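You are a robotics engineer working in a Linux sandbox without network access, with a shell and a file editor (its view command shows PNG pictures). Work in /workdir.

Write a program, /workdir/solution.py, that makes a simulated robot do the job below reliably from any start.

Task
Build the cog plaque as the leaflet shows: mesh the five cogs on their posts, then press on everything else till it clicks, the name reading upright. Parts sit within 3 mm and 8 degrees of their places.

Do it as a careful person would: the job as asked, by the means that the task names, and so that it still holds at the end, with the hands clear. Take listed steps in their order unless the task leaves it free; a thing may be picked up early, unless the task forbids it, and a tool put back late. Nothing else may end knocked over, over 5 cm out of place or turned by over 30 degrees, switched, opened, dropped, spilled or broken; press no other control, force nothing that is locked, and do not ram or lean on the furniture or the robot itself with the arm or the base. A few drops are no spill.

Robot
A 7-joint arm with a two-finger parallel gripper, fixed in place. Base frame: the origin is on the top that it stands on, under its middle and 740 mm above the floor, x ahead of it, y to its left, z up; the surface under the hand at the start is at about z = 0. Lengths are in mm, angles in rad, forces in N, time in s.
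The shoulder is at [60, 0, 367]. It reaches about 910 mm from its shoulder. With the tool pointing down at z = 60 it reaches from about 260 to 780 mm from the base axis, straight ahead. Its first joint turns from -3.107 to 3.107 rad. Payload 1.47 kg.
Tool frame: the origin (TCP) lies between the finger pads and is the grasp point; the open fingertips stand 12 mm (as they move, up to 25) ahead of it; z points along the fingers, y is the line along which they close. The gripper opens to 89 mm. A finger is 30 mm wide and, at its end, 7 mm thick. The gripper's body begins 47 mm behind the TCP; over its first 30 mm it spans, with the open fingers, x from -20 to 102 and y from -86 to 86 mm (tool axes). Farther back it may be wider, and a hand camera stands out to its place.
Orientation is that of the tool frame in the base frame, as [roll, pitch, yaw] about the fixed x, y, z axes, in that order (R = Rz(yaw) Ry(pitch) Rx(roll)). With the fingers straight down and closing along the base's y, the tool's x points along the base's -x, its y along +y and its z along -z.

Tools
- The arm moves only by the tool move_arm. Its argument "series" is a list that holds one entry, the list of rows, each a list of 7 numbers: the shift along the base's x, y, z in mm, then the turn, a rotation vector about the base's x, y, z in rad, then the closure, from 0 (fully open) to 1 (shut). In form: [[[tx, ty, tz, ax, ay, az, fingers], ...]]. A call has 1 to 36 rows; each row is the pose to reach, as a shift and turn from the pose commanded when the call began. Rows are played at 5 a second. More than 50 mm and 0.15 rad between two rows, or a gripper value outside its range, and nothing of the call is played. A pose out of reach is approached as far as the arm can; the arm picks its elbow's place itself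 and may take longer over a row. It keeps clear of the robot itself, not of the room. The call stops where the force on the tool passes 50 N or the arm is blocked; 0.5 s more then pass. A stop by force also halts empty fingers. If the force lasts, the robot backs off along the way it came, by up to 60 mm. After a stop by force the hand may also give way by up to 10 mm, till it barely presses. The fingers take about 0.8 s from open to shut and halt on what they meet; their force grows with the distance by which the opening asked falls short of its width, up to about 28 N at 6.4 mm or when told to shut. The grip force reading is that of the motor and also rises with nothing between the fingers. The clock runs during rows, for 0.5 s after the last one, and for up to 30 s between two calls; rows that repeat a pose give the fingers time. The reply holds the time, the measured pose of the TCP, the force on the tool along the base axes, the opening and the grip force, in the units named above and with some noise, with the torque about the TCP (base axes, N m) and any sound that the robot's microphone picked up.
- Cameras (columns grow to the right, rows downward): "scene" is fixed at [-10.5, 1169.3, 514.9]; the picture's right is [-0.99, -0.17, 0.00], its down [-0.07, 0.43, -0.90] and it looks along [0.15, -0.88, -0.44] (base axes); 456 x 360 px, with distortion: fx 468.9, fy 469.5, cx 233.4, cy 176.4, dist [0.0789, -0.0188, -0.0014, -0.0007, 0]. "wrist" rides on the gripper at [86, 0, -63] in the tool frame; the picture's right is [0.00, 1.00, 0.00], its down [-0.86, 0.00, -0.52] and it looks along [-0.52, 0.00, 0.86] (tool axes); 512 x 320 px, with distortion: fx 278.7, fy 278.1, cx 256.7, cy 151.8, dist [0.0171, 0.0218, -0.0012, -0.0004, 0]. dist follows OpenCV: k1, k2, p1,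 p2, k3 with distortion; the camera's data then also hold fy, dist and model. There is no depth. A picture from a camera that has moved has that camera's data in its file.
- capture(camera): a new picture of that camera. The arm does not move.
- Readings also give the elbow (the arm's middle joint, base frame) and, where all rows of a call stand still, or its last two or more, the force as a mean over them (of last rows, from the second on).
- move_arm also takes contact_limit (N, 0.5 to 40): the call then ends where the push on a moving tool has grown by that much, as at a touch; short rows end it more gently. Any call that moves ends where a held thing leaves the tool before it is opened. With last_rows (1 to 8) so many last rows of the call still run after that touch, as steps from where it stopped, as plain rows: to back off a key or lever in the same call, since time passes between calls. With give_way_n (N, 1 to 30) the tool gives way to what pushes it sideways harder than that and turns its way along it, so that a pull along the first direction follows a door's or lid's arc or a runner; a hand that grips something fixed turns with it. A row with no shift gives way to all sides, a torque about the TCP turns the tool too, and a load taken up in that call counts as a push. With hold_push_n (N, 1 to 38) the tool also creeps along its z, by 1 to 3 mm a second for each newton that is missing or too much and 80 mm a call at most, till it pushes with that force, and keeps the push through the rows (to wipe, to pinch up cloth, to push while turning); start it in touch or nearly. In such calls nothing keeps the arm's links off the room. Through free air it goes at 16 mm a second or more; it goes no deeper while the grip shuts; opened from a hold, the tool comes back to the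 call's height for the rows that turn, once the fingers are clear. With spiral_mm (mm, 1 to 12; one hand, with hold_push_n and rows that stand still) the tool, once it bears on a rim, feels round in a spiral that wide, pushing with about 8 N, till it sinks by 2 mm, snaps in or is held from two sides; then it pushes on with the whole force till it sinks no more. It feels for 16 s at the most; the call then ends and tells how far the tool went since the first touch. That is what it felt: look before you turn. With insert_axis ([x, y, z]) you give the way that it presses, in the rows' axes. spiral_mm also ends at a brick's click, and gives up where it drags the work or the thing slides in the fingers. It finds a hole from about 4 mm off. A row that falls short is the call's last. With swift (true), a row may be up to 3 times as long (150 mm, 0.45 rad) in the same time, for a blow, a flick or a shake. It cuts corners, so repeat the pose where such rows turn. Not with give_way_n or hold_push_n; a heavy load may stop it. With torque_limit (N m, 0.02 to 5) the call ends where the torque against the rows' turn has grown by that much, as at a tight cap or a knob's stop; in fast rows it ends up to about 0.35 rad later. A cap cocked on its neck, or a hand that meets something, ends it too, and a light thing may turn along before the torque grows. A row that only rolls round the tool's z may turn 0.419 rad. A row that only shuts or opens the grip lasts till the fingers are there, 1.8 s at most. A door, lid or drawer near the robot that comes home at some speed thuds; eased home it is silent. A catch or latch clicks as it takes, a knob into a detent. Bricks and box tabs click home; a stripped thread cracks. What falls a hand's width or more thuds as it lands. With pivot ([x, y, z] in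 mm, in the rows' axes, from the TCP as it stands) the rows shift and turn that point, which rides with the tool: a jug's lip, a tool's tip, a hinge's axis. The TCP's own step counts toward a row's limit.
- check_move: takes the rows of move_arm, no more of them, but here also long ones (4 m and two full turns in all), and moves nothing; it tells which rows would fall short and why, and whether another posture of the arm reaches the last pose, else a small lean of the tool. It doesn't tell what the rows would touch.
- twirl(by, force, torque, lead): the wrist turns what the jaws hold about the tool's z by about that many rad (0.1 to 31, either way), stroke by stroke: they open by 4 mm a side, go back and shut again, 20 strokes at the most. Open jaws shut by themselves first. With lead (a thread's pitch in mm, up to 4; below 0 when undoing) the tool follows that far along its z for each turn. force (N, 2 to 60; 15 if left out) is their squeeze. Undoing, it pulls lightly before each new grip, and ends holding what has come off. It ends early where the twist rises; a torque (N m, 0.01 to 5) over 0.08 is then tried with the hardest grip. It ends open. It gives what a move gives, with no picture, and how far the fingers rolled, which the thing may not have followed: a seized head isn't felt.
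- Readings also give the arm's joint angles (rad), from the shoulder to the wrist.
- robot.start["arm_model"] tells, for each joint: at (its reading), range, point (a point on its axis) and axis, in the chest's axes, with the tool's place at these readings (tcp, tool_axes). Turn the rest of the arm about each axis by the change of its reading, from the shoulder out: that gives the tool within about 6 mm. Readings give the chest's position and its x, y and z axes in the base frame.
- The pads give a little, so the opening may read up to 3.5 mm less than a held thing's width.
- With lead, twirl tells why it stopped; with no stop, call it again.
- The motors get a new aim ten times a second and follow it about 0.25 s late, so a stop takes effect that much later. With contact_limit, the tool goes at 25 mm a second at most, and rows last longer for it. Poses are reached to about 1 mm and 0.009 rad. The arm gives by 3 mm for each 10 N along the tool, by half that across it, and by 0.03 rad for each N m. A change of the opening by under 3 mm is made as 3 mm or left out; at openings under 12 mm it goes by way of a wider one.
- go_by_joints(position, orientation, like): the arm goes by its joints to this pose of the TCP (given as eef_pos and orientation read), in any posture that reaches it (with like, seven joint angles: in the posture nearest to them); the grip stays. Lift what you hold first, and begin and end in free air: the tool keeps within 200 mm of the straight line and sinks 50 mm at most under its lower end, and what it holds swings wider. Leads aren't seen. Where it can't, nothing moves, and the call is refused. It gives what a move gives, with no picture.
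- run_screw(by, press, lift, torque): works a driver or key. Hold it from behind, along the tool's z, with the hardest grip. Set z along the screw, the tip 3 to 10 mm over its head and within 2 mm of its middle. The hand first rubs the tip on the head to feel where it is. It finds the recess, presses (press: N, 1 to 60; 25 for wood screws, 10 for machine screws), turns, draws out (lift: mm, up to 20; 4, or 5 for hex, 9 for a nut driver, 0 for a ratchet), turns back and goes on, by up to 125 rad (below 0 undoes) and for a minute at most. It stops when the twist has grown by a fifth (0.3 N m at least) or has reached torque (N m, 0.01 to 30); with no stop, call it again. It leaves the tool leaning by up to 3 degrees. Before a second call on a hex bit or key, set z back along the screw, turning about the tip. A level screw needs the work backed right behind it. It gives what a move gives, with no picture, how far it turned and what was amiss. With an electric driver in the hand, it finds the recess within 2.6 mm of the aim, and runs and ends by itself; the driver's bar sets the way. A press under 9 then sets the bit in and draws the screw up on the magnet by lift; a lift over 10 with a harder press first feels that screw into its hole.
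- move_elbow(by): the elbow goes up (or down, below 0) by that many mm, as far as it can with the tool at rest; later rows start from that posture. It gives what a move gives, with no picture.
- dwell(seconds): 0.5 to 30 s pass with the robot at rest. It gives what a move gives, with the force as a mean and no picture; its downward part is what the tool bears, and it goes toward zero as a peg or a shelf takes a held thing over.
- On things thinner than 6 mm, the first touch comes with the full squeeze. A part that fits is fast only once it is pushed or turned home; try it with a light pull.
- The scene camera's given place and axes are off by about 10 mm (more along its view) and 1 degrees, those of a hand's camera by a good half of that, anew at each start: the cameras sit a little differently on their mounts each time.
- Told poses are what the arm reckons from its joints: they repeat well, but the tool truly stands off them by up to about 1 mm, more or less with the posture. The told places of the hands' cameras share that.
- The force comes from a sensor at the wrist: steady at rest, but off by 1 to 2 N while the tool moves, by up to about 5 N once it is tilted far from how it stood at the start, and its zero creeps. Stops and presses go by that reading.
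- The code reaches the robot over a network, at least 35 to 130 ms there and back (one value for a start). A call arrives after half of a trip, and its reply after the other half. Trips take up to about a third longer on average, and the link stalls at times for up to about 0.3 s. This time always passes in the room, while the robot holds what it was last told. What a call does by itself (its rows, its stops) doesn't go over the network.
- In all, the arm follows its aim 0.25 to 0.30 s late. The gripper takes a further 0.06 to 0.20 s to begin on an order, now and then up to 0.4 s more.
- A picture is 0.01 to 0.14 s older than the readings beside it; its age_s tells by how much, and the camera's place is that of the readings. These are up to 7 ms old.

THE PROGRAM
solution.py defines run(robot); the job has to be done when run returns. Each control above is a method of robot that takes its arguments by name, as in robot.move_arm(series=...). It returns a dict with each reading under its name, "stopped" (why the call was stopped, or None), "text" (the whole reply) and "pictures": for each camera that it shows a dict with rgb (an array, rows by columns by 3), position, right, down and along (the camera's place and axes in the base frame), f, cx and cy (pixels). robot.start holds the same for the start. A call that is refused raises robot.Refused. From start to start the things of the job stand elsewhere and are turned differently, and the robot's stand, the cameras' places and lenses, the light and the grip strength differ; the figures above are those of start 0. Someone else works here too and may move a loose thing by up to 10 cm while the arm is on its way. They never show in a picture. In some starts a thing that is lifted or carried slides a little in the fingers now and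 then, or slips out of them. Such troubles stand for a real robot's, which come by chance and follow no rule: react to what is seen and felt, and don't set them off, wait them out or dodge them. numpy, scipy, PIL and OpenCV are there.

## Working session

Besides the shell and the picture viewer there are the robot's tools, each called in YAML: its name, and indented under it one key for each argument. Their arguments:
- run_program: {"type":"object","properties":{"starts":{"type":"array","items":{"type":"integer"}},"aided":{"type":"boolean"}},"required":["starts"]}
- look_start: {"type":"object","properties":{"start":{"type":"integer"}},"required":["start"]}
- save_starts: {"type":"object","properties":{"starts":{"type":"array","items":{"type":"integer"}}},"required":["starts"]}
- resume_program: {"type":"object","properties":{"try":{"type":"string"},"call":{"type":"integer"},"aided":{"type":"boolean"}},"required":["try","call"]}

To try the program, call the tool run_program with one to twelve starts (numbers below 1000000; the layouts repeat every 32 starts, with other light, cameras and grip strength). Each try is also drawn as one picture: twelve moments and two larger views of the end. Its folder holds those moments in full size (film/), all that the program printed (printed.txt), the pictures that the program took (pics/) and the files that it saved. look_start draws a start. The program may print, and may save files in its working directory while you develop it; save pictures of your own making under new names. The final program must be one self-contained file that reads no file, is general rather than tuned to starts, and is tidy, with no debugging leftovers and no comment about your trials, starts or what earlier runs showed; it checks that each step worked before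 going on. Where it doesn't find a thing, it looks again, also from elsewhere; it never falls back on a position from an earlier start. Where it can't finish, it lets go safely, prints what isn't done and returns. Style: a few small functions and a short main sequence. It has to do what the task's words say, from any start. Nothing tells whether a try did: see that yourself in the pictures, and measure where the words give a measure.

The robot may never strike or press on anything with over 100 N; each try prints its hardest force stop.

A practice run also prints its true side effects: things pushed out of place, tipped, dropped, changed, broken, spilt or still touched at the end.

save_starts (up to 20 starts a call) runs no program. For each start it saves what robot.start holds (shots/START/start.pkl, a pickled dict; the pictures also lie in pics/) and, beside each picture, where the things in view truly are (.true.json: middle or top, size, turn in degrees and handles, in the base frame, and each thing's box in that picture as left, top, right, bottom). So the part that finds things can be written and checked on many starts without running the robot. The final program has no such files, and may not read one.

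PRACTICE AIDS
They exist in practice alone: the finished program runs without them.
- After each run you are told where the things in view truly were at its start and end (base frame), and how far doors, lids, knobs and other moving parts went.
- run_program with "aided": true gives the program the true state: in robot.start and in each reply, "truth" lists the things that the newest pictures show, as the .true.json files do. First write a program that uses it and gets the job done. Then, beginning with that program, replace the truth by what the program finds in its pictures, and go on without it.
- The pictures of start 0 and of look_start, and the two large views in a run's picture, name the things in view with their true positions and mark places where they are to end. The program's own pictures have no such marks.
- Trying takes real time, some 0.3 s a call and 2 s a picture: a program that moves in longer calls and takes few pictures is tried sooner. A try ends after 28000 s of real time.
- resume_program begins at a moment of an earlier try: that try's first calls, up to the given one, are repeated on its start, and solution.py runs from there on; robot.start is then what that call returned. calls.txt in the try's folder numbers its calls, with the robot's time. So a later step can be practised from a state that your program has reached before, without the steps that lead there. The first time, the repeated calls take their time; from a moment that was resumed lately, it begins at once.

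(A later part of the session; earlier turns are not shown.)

```bash
cd /workdir; cat src/40_room.py src/45_parts.py src/47_fit.py
```

```text
# ---------------------------------------------------------------- obstacles

class Block:
    """A box from z = low to high in a pose; with a radius its upright edges are rounded, up to a cylinder."""

    def __init__(self, T, half, low, high, radius=0.0, margin=0.0):
        self.pose = T @ pose(Z * (low + high) / 2)
        self.half, self.radius, self.margin = np.array([*half, (high - low) / 2]), radius, margin

    def distance(self, points):
        q = abs((points - self.pose[:3, 3]) @ self.pose[:3, :3]) - self.half
        flat = np.hypot(np.maximum(q[..., 0], 0), np.maximum(q[..., 1], 0)) + np.minimum(q[..., :2].max(-1), 0) - self.radius
        return np.hypot(np.maximum(flat, 0), np.maximum(q[..., 2], 0)) + np.minimum(np.maximum(flat, q[..., 2]), 0)

    def skin(self):
        """Points that span the block."""
        steps = [np.linspace(-h, h, int(h / 15) + 2) for h in self.half]
        corners = np.stack(np.meshgrid(*steps), -1).reshape(-1, 1, 3)
        points = (corners + self.radius * heading(np.arange(16) * np.pi / 8)).reshape(-1, 3)
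        return apply(self.pose, np.unique(points.round(3), axis=0))


def rod(T, radius, low, high, margin=0.0):
    return Block(T, (0, 0), low, high, radius, margin)


def rooms(balls, blocks):
    """The room, up to 30 mm, that each block leaves to each set of balls (x, y, z, radius)."""
    room = np.full((len(blocks),) + balls.shape[:-2], 30.0)
    middle = balls[..., :3].mean(tuple(range(balls.ndim - 2)))
    spread = (np.linalg.norm(balls[..., :3] - middle, axis=-1) + balls[..., 3]).reshape(-1, len(middle)).max(0)
    for k, block in enumerate(blocks):
        near = balls[..., block.distance(middle) < spread + block.margin + 30, :]
        room[k] = (block.distance(near[..., :3]) - near[..., 3] - block.margin).min(-1, initial=30)
    return room


def clearance(balls, blocks):
    return rooms(balls, blocks).min(0, initial=30)


def carried(poses, balls):
    """A set of balls at each of several poses."""
    poses = np.asarray(poses)
    centres = balls[:, :3] @ poses[..., :3, :3].swapaxes(-1, -2) + poses[..., None, :3, 3]
    return np.concatenate([centres, np.broadcast_to(balls[:, 3:], centres.shape[:-1] + (1,))], -1)


def hide(shot, hulls, grow=1):
    """Mark as hidden the pixels that some sets of points span, and so many pixels around them."""
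    for points in hulls:
        points = points[(points - shot.eye) @ shot.pose[:3, 2] > 15]
        if len(points) > 2:
            outline = cv2.convexHull(np.round(shot.project(points)).astype(np.int32))
            cv2.fillConvexPoly(shot.hidden, outline, 1)
            cv2.polylines(shot.hidden, [outline], True, 1, 2 * grow + 1)


COLUMN = rod(pose([60, 0, 0]), 52, 100, 420, 5)
STAND = [Block(pose([0, 43, 0]), (141, 176), 0, 100, margin=5), COLUMN, rod(pose([-90, 180, 0]), 32, 100, 1200, 10)]
MAT_HALF, MAT_TOP = (380, 130), 6.0
RAIL_AT, RAIL_TOP = 345, 18.0
SHEET_HALF, SHEET_LEAN = (210, 149), rad(63)


SHEET_PICTURES = [(0.55, [(-178, 0), (-73, -17), (-89, -78), (-197, -59)]),
                  (0.15, [(-45, 19), (61, 1), (46, -60), (-61, -40)]),
                  (0.05, [(74, 15), (197, 15), (197, -67), (74, -67)])]


def sheet_pose(mat, x, y, yaw=0.0):
    """The middle of the leaflet's sheet, when the middle of its foot stands at this place by the mat."""
    return mat @ pose([x, y, 0], Z * yaw) @ pose(turn=X * SHEET_LEAN) @ pose([0, SHEET_HALF[1], 0])


def find_sheet(shot, mat, step=2.5):
    """The leaflet's pose, from the three dark pictures in its lower row, and how well they fit."""
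    pattern = np.ones((45, 169), np.float32)
    for shade, corners in SHEET_PICTURES:
        cv2.fillConvexPoly(pattern, np.round(np.add(corners, (210, 85)) / step).astype(np.int32), shade)
    pattern = blur(pattern, 1.2)
    best = (-1, None)
    for foot in range(135, 211, 5):
        for yaw in rad(np.arange(-12, 13, 2)):
            middle = sheet_pose(mat, 0, foot, yaw)
            rgb, valid = shot.flatten(middle @ pose([0, -87, 0]), (330, 55), step)
            level = np.log(rgb.mean(2) + 25)
            seen = np.where(valid, level, np.median(level)).astype(np.float32)
            score, at = peak(cv2.matchTemplate(seen, pattern, cv2.TM_CCOEFF_NORMED))
            if score > best[0]:
                best = (score, middle @ pose(X * (at[0] * step - 120)))
    return best[1], best[0]

# ---------------------------------------------------------------- the parts

class Shape:
    """A solid, given by rings from foot to top: (radius or radii round the axis, z, whether the next band is coloured)."""

    def __init__(self, rings, count=48):
        rows = []
        for (r0, z0, paint), (r1, z1, _) in zip(rings, rings[1:]):
            steps = max(1, int((z1 - z0) / 1.5))
            rows += [(r0 + (r1 - r0) * k / steps + np.zeros(count), z0 + (z1 - z0) * k / steps, paint) for k in range(steps)]
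        self.radii = np.array([row[0] for row in rows] + [np.zeros(count)]) + 0.01
        self.levels = np.array([row[1] for row in rows] + [rings[-1][1]]) + np.arange(len(self.radii)) * 1e-4
        self.middle = Z * self.levels[-1] / 2
        grid = self.radii[..., None] * heading(np.arange(count) * 2 * np.pi / count) + self.levels[:, None, None] * Z
        self.points = grid.reshape(-1, 3)
        self.size = np.linalg.norm(self.points - self.middle, axis=1).max()
        after = np.roll(grid, -1, 1)
        self.normals = unit(np.cross(after[1:] - grid[:-1], grid[1:] - after[:-1])).reshape(-1, 3)
        self.centres = ((grid[:-1] + grid[1:] + after[:-1] + after[1:]) / 4).reshape(-1, 3)
        self.paint = np.repeat([row[2] for row in rows], count)
        faces = np.arange(len(self.paint)).reshape(-1, count)
        self.starts = np.vstack([*grid[1:-1], *grid[:-1]])
        self.ends = np.vstack([*after[1:-1], *grid[1:]])
        self.faces = np.array([np.r_[faces[:-1].ravel(), np.roll(faces, 1, 1).ravel()], np.r_[faces[1:].ravel(), faces.ravel()]])
        a, b = self.faces
        self.sharp = (self.paint[a] != self.paint[b]) | ((self.normals[a] * self.normals[b]).sum(1) < 0.5) & (b - a == count)

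    def contains(self, points):
        count = self.radii.shape[1]
        row = np.interp(points[..., 2], self.levels, np.arange(len(self.levels)))
        column = np.arctan2(points[..., 1], points[..., 0]) * count / (2 * np.pi) % count
        radius = ndimage.map_coordinates(np.c_[self.radii, self.radii[:, 0]], [row, column], order=1)
        return np.hypot(points[..., 0], points[..., 1]) < radius - 0.02

    def edges(self, eye, spacing):
        """Evenly spread points on the edges seen from the eye; the way across each; the drop of colour that way;
        and whether the background lies there."""
        front = ((eye - self.centres) * self.normals).sum(1) > 0
        first, second = front[self.faces]
        chosen = np.flatnonzero((first != second) | self.sharp & first & second)
        lengths = np.cumsum(np.linalg.norm(np.cross(self.ends[chosen] - self.starts[chosen], unit(eye)), axis=1))
        share = np.interp(np.arange(spacing / 2, lengths[-1], spacing), np.r_[0, lengths], np.arange(len(chosen) + 1))
        chosen = chosen[share.astype(int)]
        along = self.ends[chosen] - self.starts[chosen]
        points = self.starts[chosen] + along * (share % 1)[:, None]
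        a, b = self.faces[:, chosen]
        outline = front[a] != front[b]
        sight, out = unit(eye - points), unit(self.normals[a] + self.normals[b])
        across = unit(np.cross(along, sight))
        across *= np.sign((across * np.where(outline[:, None], out, self.centres[b] - self.centres[a])).sum(1))[:, None]
        depths = np.linspace(-1, 1, 32) * abs(np.linspace(-1, 1, 32)) * 1.6 * self.size
        hits = self.contains((points + 0.5 * np.where(outline[:, None], across, out))[:, None] + sight[:, None] * depths[:, None])
        free = outline & ~hits.any(1)
        step = np.where(outline, self.paint[np.where(front[a], a, b)] * free, self.paint[a] - self.paint[b])
        seen = ~hits[:, depths > 0.7].any(1)
        return points[seen], across[seen], step[seen], free[seen]


@dataclass(eq=False)
class Kind:
    """A kind of part."""
    name: str
    shape: Shape
    colour: tuple
    least: float            # the agreement with a picture from which it counts as seen
    slices: list            # its bulk, as (radius or half sides, from z, to z)
    band: tuple             # where the pads hold it: (width, from z, to z)
    free: float             # how much of its foot the fingers must leave free
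    rests: tuple = (0,)     # the tilts at which it can lie, in degrees
    count: int = 1
    teeth: int = 0
    post: tuple = None

    def blocks(self, T, margin=0.0):
        peg = [rod(T @ pose(X * CRANK), 2.5, 5, CRANK_TOP, margin)] if self is BRASS else []
        return peg + [Block(T, size, low, high, margin=margin) if np.ndim(size) else rod(T, size, low, high, margin)
                      for size, low, high in self.slices]

    def balls(self):
        points = np.vstack([block.skin() for block in self.blocks(np.eye(4))])
        return np.c_[points, np.zeros(len(points))]


@dataclass(eq=False)
class Part:
    kind: Kind
    pose: np.ndarray
    setbacks: int = 0
    misses: tuple = ()      # the tool poses at which the fingers did not get round it

    @property
    def middle(self):
        return apply(self.pose, self.kind.shape.middle)

    def covers(self, point, margin):
        return min(block.distance(point) for block in self.kind.blocks(self.pose)) < margin


def cog(name, teeth, tip, post, colour, least=0.33):
    count = 24 * teeth
    off = abs(wrap(np.arange(count) * 2 * np.pi / count, 2 * np.pi / teeth))
    rim = np.interp(off, [0.5 / tip, 1.7 / (tip - 3), 2.2 / (tip - 6.3)], [tip, tip - 3, tip - 6.3])
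    shape = Shape([(0, 0, 0), (3.1, 0, 1), (rim, 0, 1), (rim, 5, 1), (7.9, 5, 1), (7.9, 17, 1), (3.1, 17, 0), (0, 17, 0)], count)
    return Kind(name + " cog", shape, colour, least, [(tip, 0, 6), (8, 6, 17)], (16, 7, 17), 7.5, teeth=teeth, post=post)


def oblong(x, y, count=160):
    return 1 / abs(heading(np.arange(count) * 2 * np.pi / count)[:, :2] / (x, y)).max(1)


# Colours: hue and its tolerance in degrees, and the least and the greatest depth of colour.
GOLD, COPPER, TEAL, GREY = (-71, 16, 0.55, 9), (-39, 15, 0.33, 9), (181, 30, 0.35, 9), None
PINK, RED, PURPLE = (3, 22, 0.24, 0.75), (1, 16, 0.6, 9), (55, 30, 0.16, 9)
BRASS = cog("brass", 22, 35.5, (-67.5, 8.5), GOLD)
COGS = [BRASS, cog("steel", 10, 17.5, (-24.6, 33), GREY), cog("copper", 17, 28, (6.8, 5), COPPER),
        cog("teal", 12, 20.5, (42.3, 31.8), TEAL), cog("iron", 15, 25, (77.6, 9.3), GREY, 0.25)]
KNOB = Kind("crank knob", Shape([(0, 0, 0), (3, 0, 1), (6, 0, 1), (6, 8, 1), (4.6, 12.5, 1), (4.6, 20, 1), (6.6, 26, 1),
                                 (6.6, 33.5, 1), (5, 36, 1), (0, 36, 1)]),
            RED, 0.45, [(6.5, 0, 36)], (13, 26, 34), 16, rests=(90, 0))
CAP = Kind("rose cap", Shape([(0, 0, 0), (3.5, 0, 1), (9.3, 0, 1), (9.3, 9, 1), (8, 9.3, 1), (8, 11.5, 1), (10.8, 13.5, 1),
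                              (9.3, 16, 1), (5.5, 18.3, 1), (0, 19, 1)]),
           PINK, 0.42, [(9.5, 0, 12), (11.5, 12, 19)], (22, 10, 18), 4, rests=(0, 84, 180), count=5)
PIN = Kind("pearl pin", Shape([(0, 0, 1), (2.3, 0, 1), (2.3, 8, 1), (7.5, 8, 1), (7.5, 17.5, 1), (7.2, 17.5, 0), (6.5, 20.3, 0),
                               (4.8, 22.4, 0), (2.5, 23.6, 0), (0, 24, 0)]),
           GOLD, 0.33, [(2.3, 0, 8), (7.5, 8, 24)], (15, 8, 17.5), 7, rests=(91, 121, 0), count=4)
DIAL = Kind("dial", Shape([(0, 0, 0), (2.5, 0, 1), (17, 0, 1), (17, 10, 1), (15, 10, 0), (0, 10, 0)]),
            GOLD, 0.36, [(17, 0, 10)], (34, 2, 10), 2.5)
NAME = Kind("name plate", Shape([(0, 0, 1), (oblong(28, 12), 0, 1), (oblong(28, 12), 10, 1), (oblong(26.3, 10.4), 10, 0),
                                 (oblong(24.9, 9), 10, 1), (0, 10, 1)], 160),
            PURPLE, 0.3, [((28, 12), 0, 10)], (24, 2, 10), 2.5)
KINDS = [KNOB, CAP, NAME] + [COGS[k] for k in (3, 2, 0)] + [DIAL, PIN, COGS[4], COGS[1]]
COG_SEAT, POST_TOP, CRANK, CRANK_TOP = 5.0, 29.0, 24.0, 13.0
PEGS = [DIAL_AT, (-32, -56), (4, -56)]

# ---------------------------------------------------------------- seeing parts

def ramp(value, width):
    return np.clip(0.5 + value / width, 0, 1)


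def likeness(rgb, colour):
    """How much each pixel has a colour, from 0 to 1."""
    level = np.log(blur(rgb, 0.7) + 8)
    red, blue = level[..., 0] - level[..., 1], level[..., 2] - level[..., 1]
    depth = np.hypot(red, blue)
    if colour is GREY:
        return blur(ramp(red + 1.3 * blue + 0.08, 0.36) * ramp(0.27 - depth, 0.1) * ramp(rgb.mean(2) - 15, 16), 0.8)
    hue, tolerance, least, most = colour
    off = np.degrees(abs(wrap(np.arctan2(blue, red) - rad(hue))))
    return ramp(tolerance - off, 12) * ramp(depth - least, 0.5 * least) * ramp(most - depth, 0.3)


def layers(shot, kind):
    """A picture's brightness in three colours, and its likeness to a kind's colour."""
    if kind.colour not in shot.layers:
        both = np.dstack([np.sqrt(blur(shot.rgb, 0.7) + 6), likeness(shot.rgb, kind.colour)])
        shot.layers[kind.colour] = both.astype(np.float32)
    return shot.layers[kind.colour]


class Outline:
    """The edges that a part at a pose has in a picture."""

    def __init__(self, kind, shot, T):
        points, across, step, free = kind.shape.edges(apply(inv(T), shot.eye), kind.shape.size / 18)
        points, across = apply(T, points), across @ T[:3, :3].T
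        pixels = shot.project(points)
        shift = shot.project(points + across) - pixels
        seen = shot.sees(pixels)
        self.share, self.image = seen.mean(), layers(shot, kind)
        self.points, self.pixels, self.step, self.free = points[seen], pixels[seen], step[seen, None], free[seen]
        self.ways, self.across = unit(shift[seen]), across[seen] * np.linalg.norm(shift[seen], axis=1)[:, None]

    def beside(self, offsets):
        return sample(self.image, self.pixels[:, None] + self.ways[:, None] * offsets[:, None])

    def evidence(self, offsets):
        """How like each edge the picture is, so many pixels across it."""
        drop = self.beside(offsets - 0.9) - self.beside(offsets + 0.9)
        strength = np.linalg.norm(drop[..., :3], axis=2)
        return strength / (strength + 1.5) + 0.8 * self.step * drop[..., 3]


def agreement(kind, shots, T):
    """How well some pictures show a part at a pose: edges in their places and not beside them, its colour not around it."""
    scores = np.zeros(len(shots))
    for k, shot in enumerate(shots):
        edges = Outline(kind, shot, T)
        if edges.share > 0.1:
            like = edges.evidence(np.array([0, -3.0, 3.0]))
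            spill = edges.beside(np.array([2.0, 3.5]) / shot.grain(T[:3, 3]))[..., 3].mean(1) * edges.free * (kind.colour is not GREY)
            scores[k] = (like[:, 0] - 0.5 * like[:, 1:].mean(1) - 0.6 * spill).mean() * min(1, edges.share / 0.6)
    return scores.mean()


def refine(kind, shots, guess, spread, reach=4.0, axes=np.eye(6), start=None):
    """The pose near a guess at which a part's edges meet those in some pictures.

    spread tells how far off the guess may be, along and about the given axes; reach how far to look for edges.
    """
    centre = pose(kind.shape.middle)
    prior = axes @ np.diag(1 / np.square(spread)) @ axes.T
    home, T = guess @ centre, (guess if start is None else start) @ centre
    for width in np.r_[np.geomspace(reach, 0.7, 7), 0.5, 0.5]:
        normal, pull = prior.copy(), prior @ np.r_[home[:3, 3] - T[:3, 3], turn_of(home @ inv(T))]
        for shot in shots:
            edges = Outline(kind, shot, T @ inv(centre))
            if edges.share > 0.1:
                window = max(width / shot.grain(T[:3, 3]), 1.0)
                offsets = np.linspace(-2.2, 2.2, 2 * int(3 * window) + 5) * window
                belief = np.exp(7 * edges.evidence(offsets) - 0.5 * (offsets / window) ** 2)
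                belief /= belief.sum(1, keepdims=True)
                mean = belief @ offsets
                weight = 0.15 / (belief @ offsets ** 2 - 0.75 * mean ** 2 + 0.2)
                J = np.c_[edges.across, np.cross(edges.points - T[:3, 3], edges.across)]
                normal += J.T @ (J * weight[:, None])
                pull += J.T @ (weight * mean * 1.3)
        move = np.linalg.solve(normal, pull)
        T = pose(T[:3, 3] + move[:3], move[3:]) @ pose(-T[:3, 3]) @ T
    return T @ inv(centre)


def ground(points, blocks):
    """The height of what lies under some points."""
    heights = np.full(len(points), -100.0)
    for block in blocks:
        level = np.c_[points[:, :2], np.full(len(points), block.pose[2, 3])]
        heights = np.maximum(heights, np.where(block.distance(level) < 0, block.pose[2, 3] + block.half[2], -100))
    return heights


def resting(kind, at, yaw, tilt, floor):
    """A part's pose when it lies this way on the floor, with its middle over a place."""
    T = pose([at[0], at[1], 0], Z * yaw) @ pose(turn=Y * tilt) @ pose(-kind.shape.middle)
    return shifted(T, Z * (ground(np.array([at]), floor)[0] - apply(T, kind.shape.points)[:, 2].min()))


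def slid(T, kind, shot, spot):
    """A part's pose, moved sideways onto the line from the camera to a spot."""
    middle, ray = apply(T, kind.shape.middle), spot - shot.eye
    return shifted(T, shot.eye + ray * (middle[2] - shot.eye[2]) / ray[2] - middle)


def recognise(kind, shots, spot, floor):
    """The best score and pose for a part that the first of some pictures shows at a spot."""
    found = []
    for tilt in rad(kind.rests):
        turns = 4 if kind.teeth else 12 if kind is NAME or 0.1 < tilt < 3 else 1
        for yaw in np.arange(turns) * 2 * np.pi / turns / max(kind.teeth, 1):
            guess = slid(resting(kind, spot, yaw, tilt, floor), kind, shots[0], spot)
            for along in (0, -11, 11) if kind is KNOB and tilt else (0,):
                T = refine(kind, shots, guess @ pose(Z * along), [8, 8, 2.5, 0.12, 0.12, 0.4])
                found.append((agreement(kind, shots, T), T))
    return max(found, key=lambda both: both[0])


def sightings(shot, plane, half, kinds, step=1.5):
    """Spots on a plane at which a picture may show a part, as (kind, spot)."""
    rgb, valid = shot.flatten(plane, half, step)
    grey = np.sqrt(blur(rgb.mean(2), 0.6) + 6)
    slope = cv2.Sobel(grey, cv2.CV_32F, 1, 0) + 1j * cv2.Sobel(grey, cv2.CV_32F, 0, 1)
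    grain = slope ** 2 / (abs(slope) ** 2 + 6) * valid
    cells = np.arange(-28, 29) * step
    around = cells + 1j * cells[:, None]
    found = []
    for kind in kinds:
        radius = kind.shape.radii.max()
        tint = (likeness(rgb, kind.colour) * valid).astype(np.float32)
        maps = [] if kind is DIAL else [(blur(tint, 0.5 * radius / step) - blur(tint, 1.5 * radius / step), 0.06 if kind.colour is GREY else 0.1)]
        if kind.teeth or kind is DIAL:
            ring = np.exp(-0.5 * ((abs(around) - radius + (3 if kind.teeth else 1)) / 1.8) ** 2)
            ring = ring / ring.sum() * np.exp(2j * np.angle(around)) * (-1 if kind.teeth else 1)
            maps.append((sum(cv2.filter2D(part(grain).astype(np.float32), -1, part(ring)) for part in (np.real, np.imag)), 0.13))
        for score, least in maps:
            rows, columns = np.nonzero((score == ndimage.maximum_filter(score, int(2 * radius / step))) & (score > least) & valid)
            for k in np.argsort(-score[rows, columns])[:kind.count + 3]:
                cell = np.array([columns[k], rows[k]]) - np.array(score.shape[::-1]) // 2
                found.append((kind, apply(plane, [*(cell * step), 0])))
    return found
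```

```bash
cd /workdir; cat src/50_arm.py src/60_cell.py src/70_find.py
```

```text
# ---------------------------------------------------------------- the arm

FULL_GAP = 88.7


def tip_reach(gap):
    """How far the fingertips stand ahead of the TCP."""
    return np.interp(gap, [0, 15, 24, 36, 53, 71, FULL_GAP], [24.8, 25.2, 25.0, 24.4, 22.4, 18.4, 12.2])


def lattice(xs, ys, zs, radius):
    points = np.stack(np.meshgrid(xs, ys, zs), -1).reshape(-1, 3)
    return np.c_[points, np.full(len(points), radius)]


def hand_balls(gap):
    """The hand as balls (x, y, z, radius) in the tool's frame."""
    tip, side = tip_reach(gap), np.array([-1, 1])
    inner = gap / 2
    return np.vstack([
        lattice(np.linspace(-14, 14, 7), np.outer([inner + 1, inner + 6], side).ravel(), [tip - 1], 1),
        lattice(np.linspace(-11.5, 11.5, 5), side * (inner + 3.5), tip - np.array([5, 11]), 3.5),
        lattice(np.linspace(-12.5, 12.5, 6), side * (inner + 12), [tip - 10], 2),
        lattice([-8, 0, 8], side * (inner + 7), tip - np.array([16, 24, 32, 39]), 7),
        lattice([-7, 7], side * (inner + 9), [tip - 46], 11),
        lattice([-6, 6], side * (inner + 18), [tip - 60], 15),
        lattice([-6, 6], side * (inner + 27), [tip - 78], 17),
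        lattice([-8, 8], [-36, -12, 12, 36], [-61], 16),
        lattice([-10, 10], [-28, 0, 28], [-88, -120], 28),
        lattice([-49], [-18, 0, 18], [-88, -106, -124], 9),
        lattice([48, 64, 78], [0], [0], 9) + np.array([[0, 0, -100, 0], [0, 0, -88, 0], [0, 0, -78, 0]]),
        lattice([90], [-5, 5], [-69], 23),
        lattice([0], [0], [-160, -200, -245], 50)])


def finger_hulls(T, gap):
    """The fingers as sets of corner points, each the hull of some cross-sections (width, from y, to y, z)."""
    tip, inner = tip_reach(gap), gap / 2
    pieces = [[(14, inner, inner + 7, tip + 0.3), (15.5, inner, inner + 7.5, tip - 4), (15.5, inner, inner + 7.5, tip - 38)],
              [(14, inner + 4, inner + 10, tip - 16), (14, inner + 4, inner + 15, tip - 40), (14, inner + 2, inner + 15, tip - 50)],
              [(14, inner + 4, inner + 15, tip - 40), (18, 6, 40 + inner / 3, -62)]]
    return [apply(T, [[x, side * y, z] for wide, *ys, z in piece for x in (-wide, wide) for y in ys])
            for side in (-1, 1) for piece in pieces]


class Chain:
    """The arm's kinematics."""

    def __init__(self, start):
        model, chest = start["arm_model"], np.array(start["chest position"])
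        self.rest = np.array(model["at"])
        self.limits = np.array(model["range"]).T + [[0.06], [-0.06]]
        self.points, self.axes = np.array(model["point"]) + chest, unit(np.array(model["axis"]))
        self.tool = pose(model["tcp"] + chest, Rotation.from_matrix(np.transpose(model["tool_axes"])).as_rotvec())
        self.cross = np.cross(np.eye(3), self.axes[:, None])

    def forward(self, joints):
        """For rows of joint angles: the tool's poses, and the joints' points and axes."""
        angles = (np.atleast_2d(joints) - self.rest)[..., None, None]
        turns = np.eye(3) + np.sin(angles) * self.cross + (1 - np.cos(angles)) * (self.cross @ self.cross)
        T = np.tile(np.eye(4), (len(angles), 1, 1))
        points, axes = np.empty((2, len(angles), 7, 3))
        for j in range(7):
            points[:, j] = T[:, :3, :3] @ self.points[j] + T[:, :3, 3]
            axes[:, j] = T[:, :3, :3] @ self.axes[j]
            T[:, :3, :3] = T[:, :3, :3] @ turns[:, j]
            T[:, :3, 3] = points[:, j] - T[:, :3, :3] @ self.points[j]
        return T @ self.tool, points, axes

    def solve(self, target, seeds=None):
        """The elbow-up postures that reach a pose."""
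        if seeds is None:
            out = target[:3, 3] - 200 * target[:3, 2] - self.points[0]
            if np.linalg.norm(out) > 740:
                return np.zeros((0, 7))
            seeds = [[np.arctan2(out[1], out[0]), 0.3, 0, 1.9, twist, bend, 0]
                     for twist, bend in ((0, 1), (1.4, 1), (-1.4, 1), (2.6, 0.7), (-2.6, 0.7), (0, -0.6), (2.6, -0.6), (-2.6, -0.6))]
        joints = np.array(seeds, float).reshape(-1, 7)
        for _ in range(30):
            T, points, axes = self.forward(joints)
            error = np.c_[(target[:3, 3] - T[:, :3, 3]) / 300, turn_of(target @ inv(T))]
            if abs(error).max() < 3e-4:
                break
            J = np.concatenate([np.cross(axes, T[:, None, :3, 3] - points) / 300, axes], 2)
            J[:, 2] = 0
            step = (J @ np.linalg.solve(J.transpose(0, 2, 1) @ J + 5e-4 * np.eye(6), error[..., None]))[..., 0]
            joints += step / np.maximum(1, abs(step[:, :6]).max(1) / 0.5)[:, None]
            joints[:, :6] = np.clip(joints[:, :6], *self.limits[:, :6])
        joints[:, 6] = wrap(joints[:, 6])
        return joints[(abs(error).max(1) < 2e-3) & (abs(joints[:, 6]) < self.limits[1, 6])]

    def balls(self, joints):
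        """For rows of joint angles: the forearm and the wrist as balls."""
        T, points, axes = self.forward(joints)
        wrist, ahead, across = points[:, 5], axes[:, 4], axes[:, 5]
        flange = T[:, :3, 3] - 245 * T[:, :3, 2]
        centres = ([wrist + across * k for k in (-35, 0, 35)] + [(wrist + flange) / 2]
                   + [wrist - ahead * k for k in (70, 140, 210, 280, 340)] + [points[:, 3]])
        radii = [52, 52, 52, 52, 62, 62, 58, 58, 62, 70]
        return np.concatenate([np.stack(centres, 1), np.broadcast_to(np.c_[radii], (len(T), len(radii), 1))], 2)


class Arm:
    """The robot's controls, with the latest readings."""

    def __init__(self, robot):
        self.robot, self.chain = robot, Chain(robot.start)
        self.mount, self.closure, self.clicks = np.eye(4), 0.0, 0
        self.read(robot.start)

    def read(self, reply):
        self.pose = pose(reply["eef_pos"], Rotation.from_euler("xyz", reply["orientation"]).as_rotvec())
        self.joints = np.array(reply["joint angles"])
        self.gap = reply["finger_gap"]
        self.force = np.array(reply.get("mean force", reply["contact_force"]))
        self.clicks += any(line.startswith("heard") and ("snap" in line or "click" in line) for line in reply["text"].split("\n"))
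        self.reply = reply
        return reply["stopped"]

    def play(self, poses, **options):
        """Go through some poses, five a second. Returns why the move was stopped, or None."""
        rows = [[*map(float, np.r_[T[:3, 3] - self.pose[:3, 3], turn_of(T @ inv(self.pose))]), self.closure] for T in poses]
        return self.read(self.robot.move_arm(series=[rows], **options))

    def line(self, target, step=25, rest=0, **options):
        """Go straight to a pose."""
        at, turn = target[:3, 3], turn_of(target @ inv(self.pose))
        count = int(np.clip(np.ceil(max(np.linalg.norm(at - self.pose[:3, 3]) / step, np.linalg.norm(turn) / 0.13)), 1, 34))
        poses = [pose(place, turn * share) @ pose(turn=turn_of(self.pose))
                 for place, share in zip(np.linspace(self.pose[:3, 3], at, count + 1), np.linspace(0, 1, count + 1))]
        return self.play(poses[1:] + poses[-1:] * rest, **options)

    def swing(self, joints, target):
        """Go to a pose by the joints; where that is refused, take the same way in rows."""
        angles = Rotation.from_matrix(target[:3, :3]).as_euler("xyz")
        try:
            return self.read(self.robot.go_by_joints(position=target[:3, 3].tolist(), orientation=angles.tolist(),
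                                                     like=joints.tolist()))
        except self.robot.Refused:
            log("refused", self.joints, joints)
            poses = self.chain.forward(np.linspace(self.joints, joints, 300))[0]
            steps = np.maximum(np.linalg.norm(np.diff(poses[:, :3, 3], axis=0), axis=1) / 30,
                               np.linalg.norm(turn_of(poses[1:] @ inv(poses[:-1])), axis=1) / 0.11)
            rows = [*poses[1:][np.diff(np.r_[0, np.cumsum(steps)] // 1) > 0], target]
            return next(filter(None, (self.play(rows[k:k + 20]) for k in range(0, len(rows), 20))), None)

    def fingers(self, gap):
        self.closure = float(np.clip(1 - gap / FULL_GAP, 0, 1))
        self.line(self.pose)

    def shot(self, camera="wrist"):
        return Shot(self.robot.capture(camera=camera)["pictures"][camera], self.mount if camera == "wrist" else np.eye(4))


# ---------------------------------------------------------------- moving about the workplace

CAMERA = pose([86, 0, -63], Y * -0.544) @ pose(turn=Z * np.pi / 2)
YAWS = rad(np.arange(0, 360, 15))


class Cell:
    """The arm and what is known of the things around it."""

    def __init__(self, robot):
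        self.arm = Arm(robot)
        self.plaque = self.mat = self.sheet = None
        self.loose, self.fitted = [], []
        self.held = self.gripped = None
        self.white = np.ones(3, np.float32)

    def lay_out(self, plaque):
        self.plaque, self.mat = plaque, shifted(plaque, -Z * PLAQUE_TOP)

    def screens(self):
        """The tall things that block the view."""
        wide = Block(sheet_pose(self.mat, 0, 150), np.add(SHEET_HALF, (100, 0)), -120, 0, margin=10)
        return STAND + [wide if self.sheet is None else Block(self.sheet, SHEET_HALF, -120, 0, margin=10)]

    def floor(self, rim=0.0):
        """The table, the mat with its rail, and the plaque, each so much wider."""
        return [Block(self.mat, (2000, 2000), -100, 0), Block(self.mat, MAT_HALF, -10, MAT_TOP, rim),
                Block(self.mat @ pose(X * RAIL_AT), (13, 110), 0, RAIL_TOP, rim), Block(self.plaque, PLAQUE_HALF, -20, 0, rim)]

    def walls(self):
        """The tall things and the bounds of the work space."""
        return self.screens() + [Block(self.mat @ pose(Y * 820), (2000, 500), 0, 2000),
                                 Block(self.mat @ pose(Y * 680), (2000, 500), 480, 2000),
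                                 Block(self.mat @ pose(X * 1130), (500, 2000), 0, 2000)]

    def assembly(self):
        """The posts and what has been fitted."""
        blocks = [rod(self.plaque @ pose([*kind.post, 0]), radius, 0, high, 0.5)
                  for kind in COGS for radius, high in ((7, COG_SEAT), (3, POST_TOP))]
        blocks += [rod(self.plaque @ pose([*at, 0]), 2, 0, 7) for at in PEGS]
        return blocks + [block for part in self.fitted for block in part.kind.blocks(self.plaque @ part.pose, 0.7)]

    def obstacles(self, but=None):
        loose = [block for part in self.loose if part is not but for block in part.kind.blocks(part.pose, 2)]
        return self.floor(2.5) + self.walls() + self.assembly() + loose

    def load(self, gap=None):
        """The hand and what it holds, as balls."""
        balls = hand_balls(self.arm.gap if gap is None else gap)
        return balls if self.held is None else np.vstack([balls, carried(self.held.pose, self.held.kind.balls())])

    def posture(self, poses, blocks, spare=0):
        """Joint angles for the first of some nearby poses, from which the arm follows them all with room to spare."""
        chain = self.arm.chain
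        options = chain.solve(poses[0])
        for joints in sorted(options, key=self.strain):
            track = [joints]
            for T in poses[1:]:
                track += list(chain.solve(T, track[-1]))
            if len(track) == len(poses) and abs(np.diff(track + track[-1:], axis=0)).max() < 1.0:
                if clearance(chain.balls(track), blocks).min() > spare and clearance(chain.balls(track)[:, :4], STAND).min() > 10:
                    return joints
        return None

    def strain(self, joints):
        """How awkward a posture is, and how far off."""
        awkward = 4 * (joints[5] < 0) + 8 * max(0.25 - abs(joints[5]), 0) + max(abs(joints[4]) - 1.5, 0)
        return awkward + 0.3 * abs(joints - self.arm.joints).sum()

    def waypoints(self, start, goal):
        """Postures above the start, high over the mat, and above the goal."""
        chain = self.arm.chain

        def raised(joints):
            T = chain.forward(joints)[0][0]
            out, ahead = unit((T[:3, 3] - chain.points[0]) * [1, 1, 0]), self.mat[:3, 1]
            steps = [Z * 50, Z * 120, Z * 200, Z * 60 - out * 50, Z * 120 - out * 80, Z * 120 + out * 80, Z * 200 + out * 100,
                     Z * 15 - ahead * 70, Z * 70 - ahead * 130, Z * 40 + ahead * 80]
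            return [tuple(q) for step in steps for q in chain.solve(shifted(T, step), joints)]

        over = [(*q[:6], roll) for x in (-150, 150) for q in chain.solve(hand_pose(apply(self.mat, [x, -40, 230]), 0))[:1]
                for roll in np.linspace(start[6], goal[6], 3)]
        return raised(start), over, raised(goal)

    def route(self, goal):
        """The quickest postures that lead to the goal with room all the way, but for what its two ends lack."""
        chain, blocks, load, start = self.arm.chain, self.obstacles(), self.load(), self.arm.joints
        things = [block for block in blocks if block is not COLUMN]
        wanted = np.c_[[22] * len(blocks) + [6] * len(things)]

        def room_along(track):
            poses = chain.forward(track)[0]
            return poses[:, :3, 3], np.vstack([rooms(carried(poses, load), blocks), rooms(chain.balls(track), things)])

        @cache
        def leeway(a, b):
            """The least share of the wanted room on the way between two postures."""
            places, room = room_along(np.linspace(a, b, int(abs(np.subtract(b, a)).max() / 0.04) + 3))
            excused = (tight[:, None] + 0.1 * np.linalg.norm(places[:, None] - ends, axis=2) - 1.5).min(2)
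            return np.where(room > excused, 1, room / wanted).min()

        ends, tight = room_along([start, goal])
        if leeway(tuple(start), tuple(goal)) >= 1:
            return [goal]
        ways = [[tuple(start), *filter(None, stops), tuple(goal)]
                for stops in product(*([()] + some for some in self.waypoints(start, goal)))]
        ways.sort(key=lambda way: (abs(np.diff(way, axis=0)).max(1) + 0.8).sum())
        for least, way in product((1, 0.4), ways):
            if all(leeway(a, b) >= least for a, b in zip(way, way[1:])):
                return np.array(way[1:])
        raise Trouble("there is no free way")

    def travel(self, target, goal):
        """Bring the hand to a pose, in the given posture."""
        arm, start = self.arm, self.arm.joints
        for stop in self.route(goal):
            for joints in np.linspace(start, stop, int(abs(stop - start)[:6].max() / 1.3) + 2)[1:]:
                stopped = arm.swing(joints, target if np.allclose(joints, goal) else arm.chain.forward(joints)[0][0])
                if stopped:
                    raise Trouble(f"the move was stopped: {stopped}")
            start = stop

    def photo(self, masked=True):
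        """A picture from the hand, in balanced colours and with the fingers and the tall things marked as hidden."""
        shot = self.arm.shot()
        shot.rgb *= self.white
        hide(shot, finger_hulls(self.arm.pose, self.arm.gap))
        if masked:
            hide(shot, [block.skin() for block in self.screens()], 3)
        return shot

    def look(self, point, distance, yaw=None, slant=0.0, aside=0.0, masked=True):
        """A picture of a point: from about this far, with the camera's side facing about this way, slant off the plumb."""
        yaw = yaw_of(self.arm.pose) if yaw is None else yaw
        wishes = sorted((abs(turn) + 2.5 * abs(lean - slant) + farther / 80, turn, lean, farther)
                        for turn in wrap(YAWS) for lean in slant + rad([0, 16, -14, 32]) for farther in (0, 50, -40)
                        if farther >= 0 or distance > 250)
        blocks, load = self.obstacles(), self.load()
        for _, turn, lean, farther in wishes:
            T = hand_pose((0, 0, 0), yaw + turn, 0.544 - lean)
            eye = apply(T @ CAMERA, [0, 0, 0])
            T = shifted(T, point - apply(T @ CAMERA, [aside, -0.08 * distance, distance + farther]))
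            sight = np.c_[np.linspace(point + Z * 25, eye + T[:3, 3], 12), np.zeros(12)]
            if clearance(carried(T, load), blocks) < 15 or clearance(sight, self.screens()) < -3:
                continue
            joints = self.posture([T], blocks, 8)
            if joints is not None:
                try:
                    self.travel(T, joints)
                except Trouble:
                    continue
                return self.photo(masked)
        raise Trouble("there is no place to look from")


# ---------------------------------------------------------------- finding things

SPOTS = [(-30, -170), (-250, -170), (-330, -30), (-260, 90), (40, 90), (250, 100), (400, 100), (380, -40), (220, -60)]


def facing_away(plaque):
    """The plaque's outline fits both ways round; the robot stands on the reader's side."""
    return plaque @ pose(turn=Z * np.pi * (inv(plaque)[1, 3] > 0))


def get_bearings(cell):
    """Find the plaque, calibrate the hand's camera on it, and find the leaflet."""
    arm = cell.arm
    cell.lay_out(facing_away(find_plaque(arm.shot("scene"), (150, 0, PLAQUE_TOP), 750, 5)[0]))
    arm.fingers(14)
    shot = cell.look(apply(cell.plaque, [0, -40, 0]), 350, yaw_of(cell.plaque) + np.pi / 2)
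    plaque, score = find_plaque(shot, cell.plaque[:3, 3], 330, 2.5)
    if score < 0.5:
        raise Trouble("the plaque is not found")
    cell.lay_out(facing_away(plaque))
    ahead = yaw_of(cell.plaque) + np.pi / 2
    arm.fingers(FULL_GAP)
    shots = [cell.look(plaque[:3, 3], distance, ahead + rad(turn), rad(slant), aside)
             for distance, turn, slant, aside in ((230, 0, 0, 75), (230, 0, 0, -75), (200, 0, 31, 0),
                                                  (220, 90, 25, 0), (220, -90, 25, 0), (210, -160, 31, 0))]
    arm.mount, plaque = calibrate(shots, cell.plaque)
    cell.lay_out(plaque)
    paper = np.vstack([shot.flatten(plaque @ pose([-70, -45, 0]), (18, 20), 2)[0].reshape(-1, 3) for shot in shots])
    cell.white = (PAPER / np.median(paper / paper[:, 1:2], axis=0)).astype(np.float32)
    for x, turn in ((0, -160), (60, -120), (-60, 0)):
        shot = cell.look(apply(cell.mat, [x, 145, 20]), 400, ahead + rad(turn), rad(25), masked=False)
        sheet, score = find_sheet(shot, cell.mat)
        if score > 0.62:
            cell.sheet = sheet
            break


def search(cell, shot, kinds, around, half):
    """The parts that a picture shows near a point, other than the known ones, as (score, part)."""
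    plane = pose([around[0], around[1], cell.mat[2, 3] + 13])
    found = []
    for kind, spot in sightings(shot, plane, (half, half), kinds):
        known = [part for part in cell.loose + [part for _, part in found] if part.kind is not kind]
        if not any(part.covers(spot, 2) for part in known):
            score, T = recognise(kind, [shot], spot, cell.floor())
            part = Part(kind, T)
            if score > kind.least and not any(other.covers(part.middle, 4) for other in known):
                found.append((score, part))
    return found


def missing(cell):
    have = [part.kind for part in cell.loose + cell.fitted]
    return [kind for kind in KINDS if have.count(kind) < kind.count]


def take_in(cell, shots, scores):
    """Add the parts that some pictures show to the loose ones, keeping the best sighting of each."""
    for shot in shots:
        hide(shot, [block.skin() for block in cell.assembly()], 2)
    for kind in KINDS:
        found = [(scores.get(part, 9), part) for part in cell.loose if part.kind is kind]
        wanted = kind.count - sum(part.kind is kind for part in cell.fitted)
        for shot in shots if wanted else []:
            ahead = shot.pose[:3, 2]
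            found += search(cell, shot, [kind], shot.eye - ahead * shot.eye[2] / ahead[2], 300)
        best = []
        for score, part in sorted(found, key=lambda both: -both[0]):
            if len(best) < wanted and not any(other.covers(part.middle, 6) for other in best):
                best.append(part)
                scores[part] = score
        cell.loose = [part for part in cell.loose if part.kind is not kind] + best


def survey(cell):
    """Look over the whole work place for the loose parts."""
    cell.arm.fingers(14)
    shots = [cell.look(apply(cell.mat, [x, y, 10]), 320) for x, y in SPOTS]
    cell.loose = []
    take_in(cell, shots, {})
```

```bash
cd /workdir; cat src/72_locate.py src/75_plan.py
```

```text
def face(shots, T, points):
    """The brightness that some pictures show at points of a part: one array for each picture, NaN where hidden."""
    pixels = [shot.project(apply(T, points)) for shot in shots]
    return np.array([np.where(shot.sees(at), np.log(sample(shot.rgb, at).mean(2) + 10), np.nan) for shot, at in zip(shots, pixels)])


def rays(angles, radii, height, aside=0.0):
    return heading(angles)[:, None] * radii[:, None] + heading(angles + np.pi / 2)[:, None] * aside + Z * height


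def long_hand(shots, T):
    """The turn about the dial's axis that brings its y along the long hand, which points at an hour mark."""
    angles = rad(np.arange(0, 360, 2))
    hands, marks = (np.nanmean(face(shots, T, rays(angles, np.arange(low, high, 0.5), 10)), axis=(0, 2))
                    for low, high in ((6.5, 9.6), (11, 13.1)))
    hands, marks = (np.nan_to_num(np.nanmedian(light) - light) for light in (hands, marks))
    hands, marks = (dark - ndimage.median_filter(dark, 21, mode="wrap") for dark in (hands, marks))
    hand = angles[np.argmax(ndimage.gaussian_filter1d(hands, 1.5, mode="wrap"))]
    return hand + wrap(np.angle(marks @ np.exp(12j * angles)) / 12 - hand, np.pi / 6) - np.pi / 2


def underline(shots, T):
    """The turn about the name plate's axis that brings the even, bright bar under the name."""
    lines = np.stack(np.broadcast_arrays(np.linspace(-19, 19, 39), np.array([-7, 7.0])[:, None], 10.0), -1)
    below, above = np.nanmean(np.nanpercentile(face(shots, T, lines), 30, axis=2), axis=0)
    return np.pi * (above > below)


def crank_peg(shots, T):
    """The turn about the brass cog's axis that brings its x to the peg: on a spoke in line with a tooth, and uneven along it."""
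    angles, radii = np.arange(BRASS.teeth) * 2 * np.pi / BRASS.teeth, np.arange(17, 26.6, 0.5)
    spokes = [(angles[:, None] + np.arange(6) * np.pi / 3 + off).ravel() for off in (0, 0.22)]
    on, off = (face(shots, T, rays(turns, np.arange(13, 21.0), 6)) for turns in spokes)
    bright = np.nanmean(abs(np.nanmean(on - off, axis=2)).reshape(len(shots), -1, 6), axis=(0, 2))
    pair = np.argsort(-np.nan_to_num(bright))[0] % 11 + np.array([0, 11])
    along = np.concatenate([face(shots, T, rays(angles[pair], radii, 6, aside)) for aside in (-1.5, 0, 1.5)])
    uneven = np.nanmean(abs(np.diff(along[..., ::2], 2, axis=2)), axis=(0, 2))
    return angles[pair[np.argmax(np.nan_to_num(uneven))]]


def oriented(kind, shots, T):
    """A part's pose, turned to its print or its peg."""
    read = {DIAL: long_hand, NAME: underline, BRASS: crank_peg}.get(kind)
    return T if read is None else T @ pose(turn=Z * read(shots, T))


def bedded(kind, shots, T, floor):
    """A part that lies wholly on one level is at one of its resting tilts; its pose is fitted anew with that."""
    middle, axis, points = apply(T, kind.shape.middle), T[:3, 2], apply(T, kind.shape.points[::7])
    levels = ground(middle + (points - middle) * 1.05, floor)
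    tilt = np.arccos(np.clip(axis[2], -1, 1))
    rest = rad(kind.rests)[np.argmin(abs(rad(kind.rests) - tilt))]
    if np.ptp(levels) > 1 or abs(tilt - rest) > rad(8 if kind.teeth else 17) or abs(points[:, 2].min() - levels[0]) > 5:
        return T
    T = pose(middle, unit(np.cross(Z, axis)) * (rest - tilt)) @ pose(-middle) @ T
    T = shifted(T, Z * (levels[0] - apply(T, kind.shape.points)[:, 2].min()))
    return refine(kind, shots, T, [3, 3, 0.1, 0.001, 0.001, 0.2], 1.5)


def top_view(cell, spot):
    return cell.look(spot, 175, np.arctan2(spot[1], spot[0] - 60), rad(12))


def side_view(cell, spot):
    return cell.look(spot, 160, yaw_of(cell.arm.pose) + np.copysign(1.2, cell.arm.joints[6]), rad(42))


def examine(cell, part):
    """Measure a loose part from two sides. Returns whether it is still about there; if not, it is forgotten."""
    kind = part.kind
    cell.loose.remove(part)
    shots = [top_view(cell, part.middle)]
    score, T = recognise(kind, shots, part.middle, cell.floor())
    found = [(score, Part(kind, T))] if score > kind.least else []
    if score < kind.least + 0.1:
        hide(shots[0], [block.skin() for block in cell.assembly()], 2)
        found += search(cell, shots[0], [kind], part.middle, 130)
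    found = [(score - np.linalg.norm(seen.middle - part.middle) / 150, seen) for score, seen in found
             if not any(other.covers(seen.middle, 4) for other in cell.loose)]
    if not found:
        return False
    spot = max(found, key=lambda both: both[0])[1].middle
    shots.append(side_view(cell, spot))
    score, T = recognise(kind, shots, spot, cell.floor())
    log("examine", shots[0].n, [round(agreement(kind, [shot], T), 2) for shot in shots], "tilt", tilt_deg(T))
    if min(agreement(kind, [shot], T) for shot in shots) < 0.7 * kind.least:
        return False
    T = refine(kind, shots, T, [3, 3, 3, 0.15, 0.15, 0.2], 1.5)
    part.pose = oriented(kind, shots, bedded(kind, shots, T, cell.floor()))
    cell.loose.append(part)
    return True


def locate(cell, kind):
    """A loose part of a kind, freshly measured: the least troublesome and most upright one."""
    for looked in range(3):
        if looked:
            survey(cell)
        for part in sorted((part for part in cell.loose if part.kind is kind), key=lambda part: part.setbacks - part.pose[2, 2] / 3):
            if examine(cell, part):
                return part
    raise Trouble(f"no {kind.name} is found")


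def plaque_is_steady(cell, shot):
    """Whether a picture shows some of the plaque's marks, and shows them where they are thought to be."""
    places, pixels = find_marks(shot, cell.plaque, 3)
    points = apply(cell.plaque, places)
    off = np.linalg.norm(shot.project(points) - pixels, axis=1) * [shot.grain(point) for point in points]
    log("marks", off)
    return len(off) >= 2 and np.median(off) < 1.9


def find_plaque_again(cell):
    for turn in rad([90, 0, 180]):
        shot = cell.look(cell.plaque[:3, 3], 260, yaw_of(cell.plaque) + turn)
        seen = fit_plaque(shot, cell.plaque)
        if seen is None:
            seen = fit_plaque(shot, facing_away(find_plaque(shot, cell.plaque[:3, 3], 300, 2)[0]), (5, 4, 2))
        if seen is not None:
            log("plaque again", v6(inv(cell.plaque) @ seen))
            cell.plaque = shifted(seen, Z * (cell.plaque[2, 3] - seen[2, 3]))
            return
    raise Trouble("the plaque is not seen")

# ---------------------------------------------------------------- planning grips and landings

APPROACH, LIFT, HOVER = 35, 35, 14


@dataclass(eq=False)
class Seat:
    """Where a part belongs: its pose on the plaque, the turns it may have there, and how high above it first touches."""
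    kind: Kind
    pose: np.ndarray
    turns: np.ndarray
    rise: float
    left: float = 0.0       # how far above its place the hand may leave it
    lean: float = 0.0       # how far it may lean as it goes in, to keep a level hand off the table


@dataclass(eq=False)
class Grip:
    pose: np.ndarray        # the tool's, in the part's frame
    opening: float
    cost: float
    key: tuple


def pad_places(kind, pitch, direct):
    """Poses of the tool on a part at one pitch, with how well the pads hold it, best first."""
    width, low, high = kind.band
    tip, turn = tip_reach(width), hand_pose(Z * (low + high) / 2, 0, pitch)
    places = np.array([turn @ pose([-across, 0, deep - tip]) for across in (0, -5, 5, -9, 9, -12, 12) for deep in np.arange(0, 13, 0.5)])
    line = carried(inv(places), lattice([0], [0], np.linspace(low, high, 8), 0))
    inside = np.minimum(tip - line[..., 2], 15 - abs(line[..., 0]))
    lowest = carried(places, lattice([-15, 15], [0], [tip], 0))[..., 2].min(1)
    cost = -np.clip(inside, 0, 4).mean(1) + 0.02 * abs(line[..., 0].mean(1)) - 0.02 * inside.mean(1)
    good = (inside.max(1) > 2.2) & ((lowest >= kind.free) | (not direct and not kind.teeth))
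    order = np.argsort(cost)
    return places[order[good[order]]], cost[order[good[order]]]


def grips(cell, part, direct):
    """The ways in which the hand has room to take a part, best first; direct ones leave its foot free."""
    kind, down = part.kind, -part.pose[2, :3]
    tilt = np.arccos(np.clip(part.pose[2, 2], -1, 1))
    turns = np.array([0, np.pi]) if kind is NAME else np.arctan2(down[1], down[0]) + YAWS
    pitches = rad([0, 15, -15, 30, -30, 45, 66, 74, 78, 84]) if direct else np.outer([tilt, -tilt], [1, 1, 1, 1]).ravel() + rad([0, 15, -15, 30] * 2)
    blocks, found = cell.obstacles(but=part), []
    own = kind.blocks(part.pose, 1)[:1] if kind is BRASS else []
    for pitch in pitches:
        places, costs = pad_places(kind, pitch, direct)
        for turn in turns if len(places) else []:
            poses = part.pose @ pose(turn=Z * turn) @ places
            lean, roll = np.arccos(-np.clip(poses[0, 2, 2], -1, 1)), np.arcsin(abs(poses[0, 2, 1]))
            if lean > rad(52) or roll > rad(26):
                continue
            for spare in (12, 6):
                balls = hand_balls(kind.band[0] + spare)
                room = clearance(carried(poses, balls), blocks + own)
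                fits = np.flatnonzero(room > -0.2)
                back = poses[fits[:1]] @ np.array([pose(-Z * k) for k in (8, 20, 40)])[:, None]
                if len(fits) and clearance(carried(back, balls), blocks).min() > 0:
                    sides = clearance(carried(poses[fits[0]] @ pose(-Z * 3), balls), blocks + own)
                    cost = costs[fits[0]] + 1.5 * lean + 2 * roll + 0.1 * (12 - spare) - 0.4 * min(sides, 3)
                    cost += sum(3 * np.exp(-np.linalg.norm(turn_of(miss @ inv(poses[0]))) / 0.3) for miss in part.misses)
                    found.append(Grip(pose(turn=Z * turn) @ places[fits[0]], kind.band[0] + spare, cost, (pitch, costs[fits[0]])))
                    break
    return sorted(found, key=lambda grip: grip.cost)


def landing(cell, held, gap, ends, above, blocks):
    """Of some end poses for a frame in the hand, the one that the arm reaches best, with the joints above it; or None."""
    tools = np.array(ends) @ inv(held)
    ups = np.array([pose(Z * up) for up in np.linspace(0, above, 5)])[:, None]
    room = clearance(carried(ups @ tools, hand_balls(gap)), blocks).min(0)
    outward = np.arctan2(tools[:, 1, 3], tools[:, 0, 3] - 60)
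    cost = -np.minimum(room, 4) + 0.6 * abs(wrap(np.arctan2(tools[:, 1, 0] + tools[:, 1, 2], tools[:, 0, 0] + tools[:, 0, 2]) - outward))
    best = []
    for k in np.argsort(cost):
        joints = cell.posture([ups[-1, 0] @ tools[k], tools[k]], blocks) if room[k] > 0 else None
        if joints is not None:
            best.append((cost[k] + cell.strain(joints), ends[k], joints))
            if len(best) > 2:
                break
    return min(best, key=lambda option: option[0])[1:] if best else None


def seat_landing(cell, held, seat, but=None):
    fingers = inv(held.pose)[:3, 2]
    lean = pose(turn=unit(np.cross(Z, fingers)) * np.clip(np.arccos(-fingers[2]) - rad(67), 0, seat.lean))
    ends = [cell.plaque @ seat.pose @ pose(Z * seat.left, Z * turn) @ lean for turn in seat.turns]
    return landing(cell, held.pose, held.kind.band[0] + 6, ends, seat.rise - seat.left + HOVER, cell.obstacles(but))


def rest_landing(cell, held, but=None):
    """A free, flat spot at which the part can be set down, upright if it can be done and else lying."""
    kind, blocks = held.kind, cell.obstacles(but)
    spots = apply(cell.mat, [[x, y, MAT_TOP] for x in (-300, -260, -220, -190, 190, 220, 260) for y in range(-80, 81, 40)])
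    room = clearance(np.c_[spots + Z * 10, np.full(len(spots), kind.shape.size + 15)][:, None], blocks[2:])
    order = np.argsort(abs(np.hypot(spots[:, 0] - 60, spots[:, 1]) - 470) / 20 - room)
    for tilt in [0] * (kind is not PIN) + [rad(90)] * (max(kind.rests) > 0):
        for spot in [spots[k] for k in order[:4] if room[k] > 0]:
            if tilt:
                outward, x = np.arctan2(spot[1], spot[0] - 60), inv(held.pose)[:2, 2]
                ends = [resting(kind, spot, outward + turn, tilt, blocks[:2]) @ pose(turn=-Z * np.arctan2(x[1], x[0])) for turn in rad(np.arange(-75, 76, 25))]
            else:
                ends = [pose(spot, Z * turn) for turn in YAWS]
            found = landing(cell, held.pose, kind.band[0] + 6, [shifted(end, Z * 0.5) for end in ends], 30, blocks)
            if found is not None:
                return found
    return None


def choose_grip(cell, part, seat):
    """A grip with which a part can go straight to its seat, or else to a better resting place; the joints before it; which."""
    blocks = cell.obstacles(but=part)
    for direct in (True, False):
        lands, options = {}, []
        for grip in grips(cell, part, direct):
            T, held = part.pose @ grip.pose, Part(part.kind, inv(grip.pose))
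            if options and grip.cost > min(options, key=lambda option: option[0])[0] or len(options) > 5:
                break
            key = grip if direct and len(seat.turns) == 1 else grip.key
            joints = cell.posture([T @ pose(-Z * APPROACH), T, shifted(T, Z * LIFT)], blocks) if lands.get(key, True) else None
            if joints is None:
                continue
            if key not in lands:
                lands[key] = seat_landing(cell, held, seat, part) if direct else rest_landing(cell, held, part)
            if lands[key]:
                options.append((grip.cost + 0.5 * cell.strain(joints), grip, joints, direct))
        if options:
            return min(options, key=lambda option: option[0])[1:]
    raise Trouble(f"the {part.kind.name} cannot be gripped")
```

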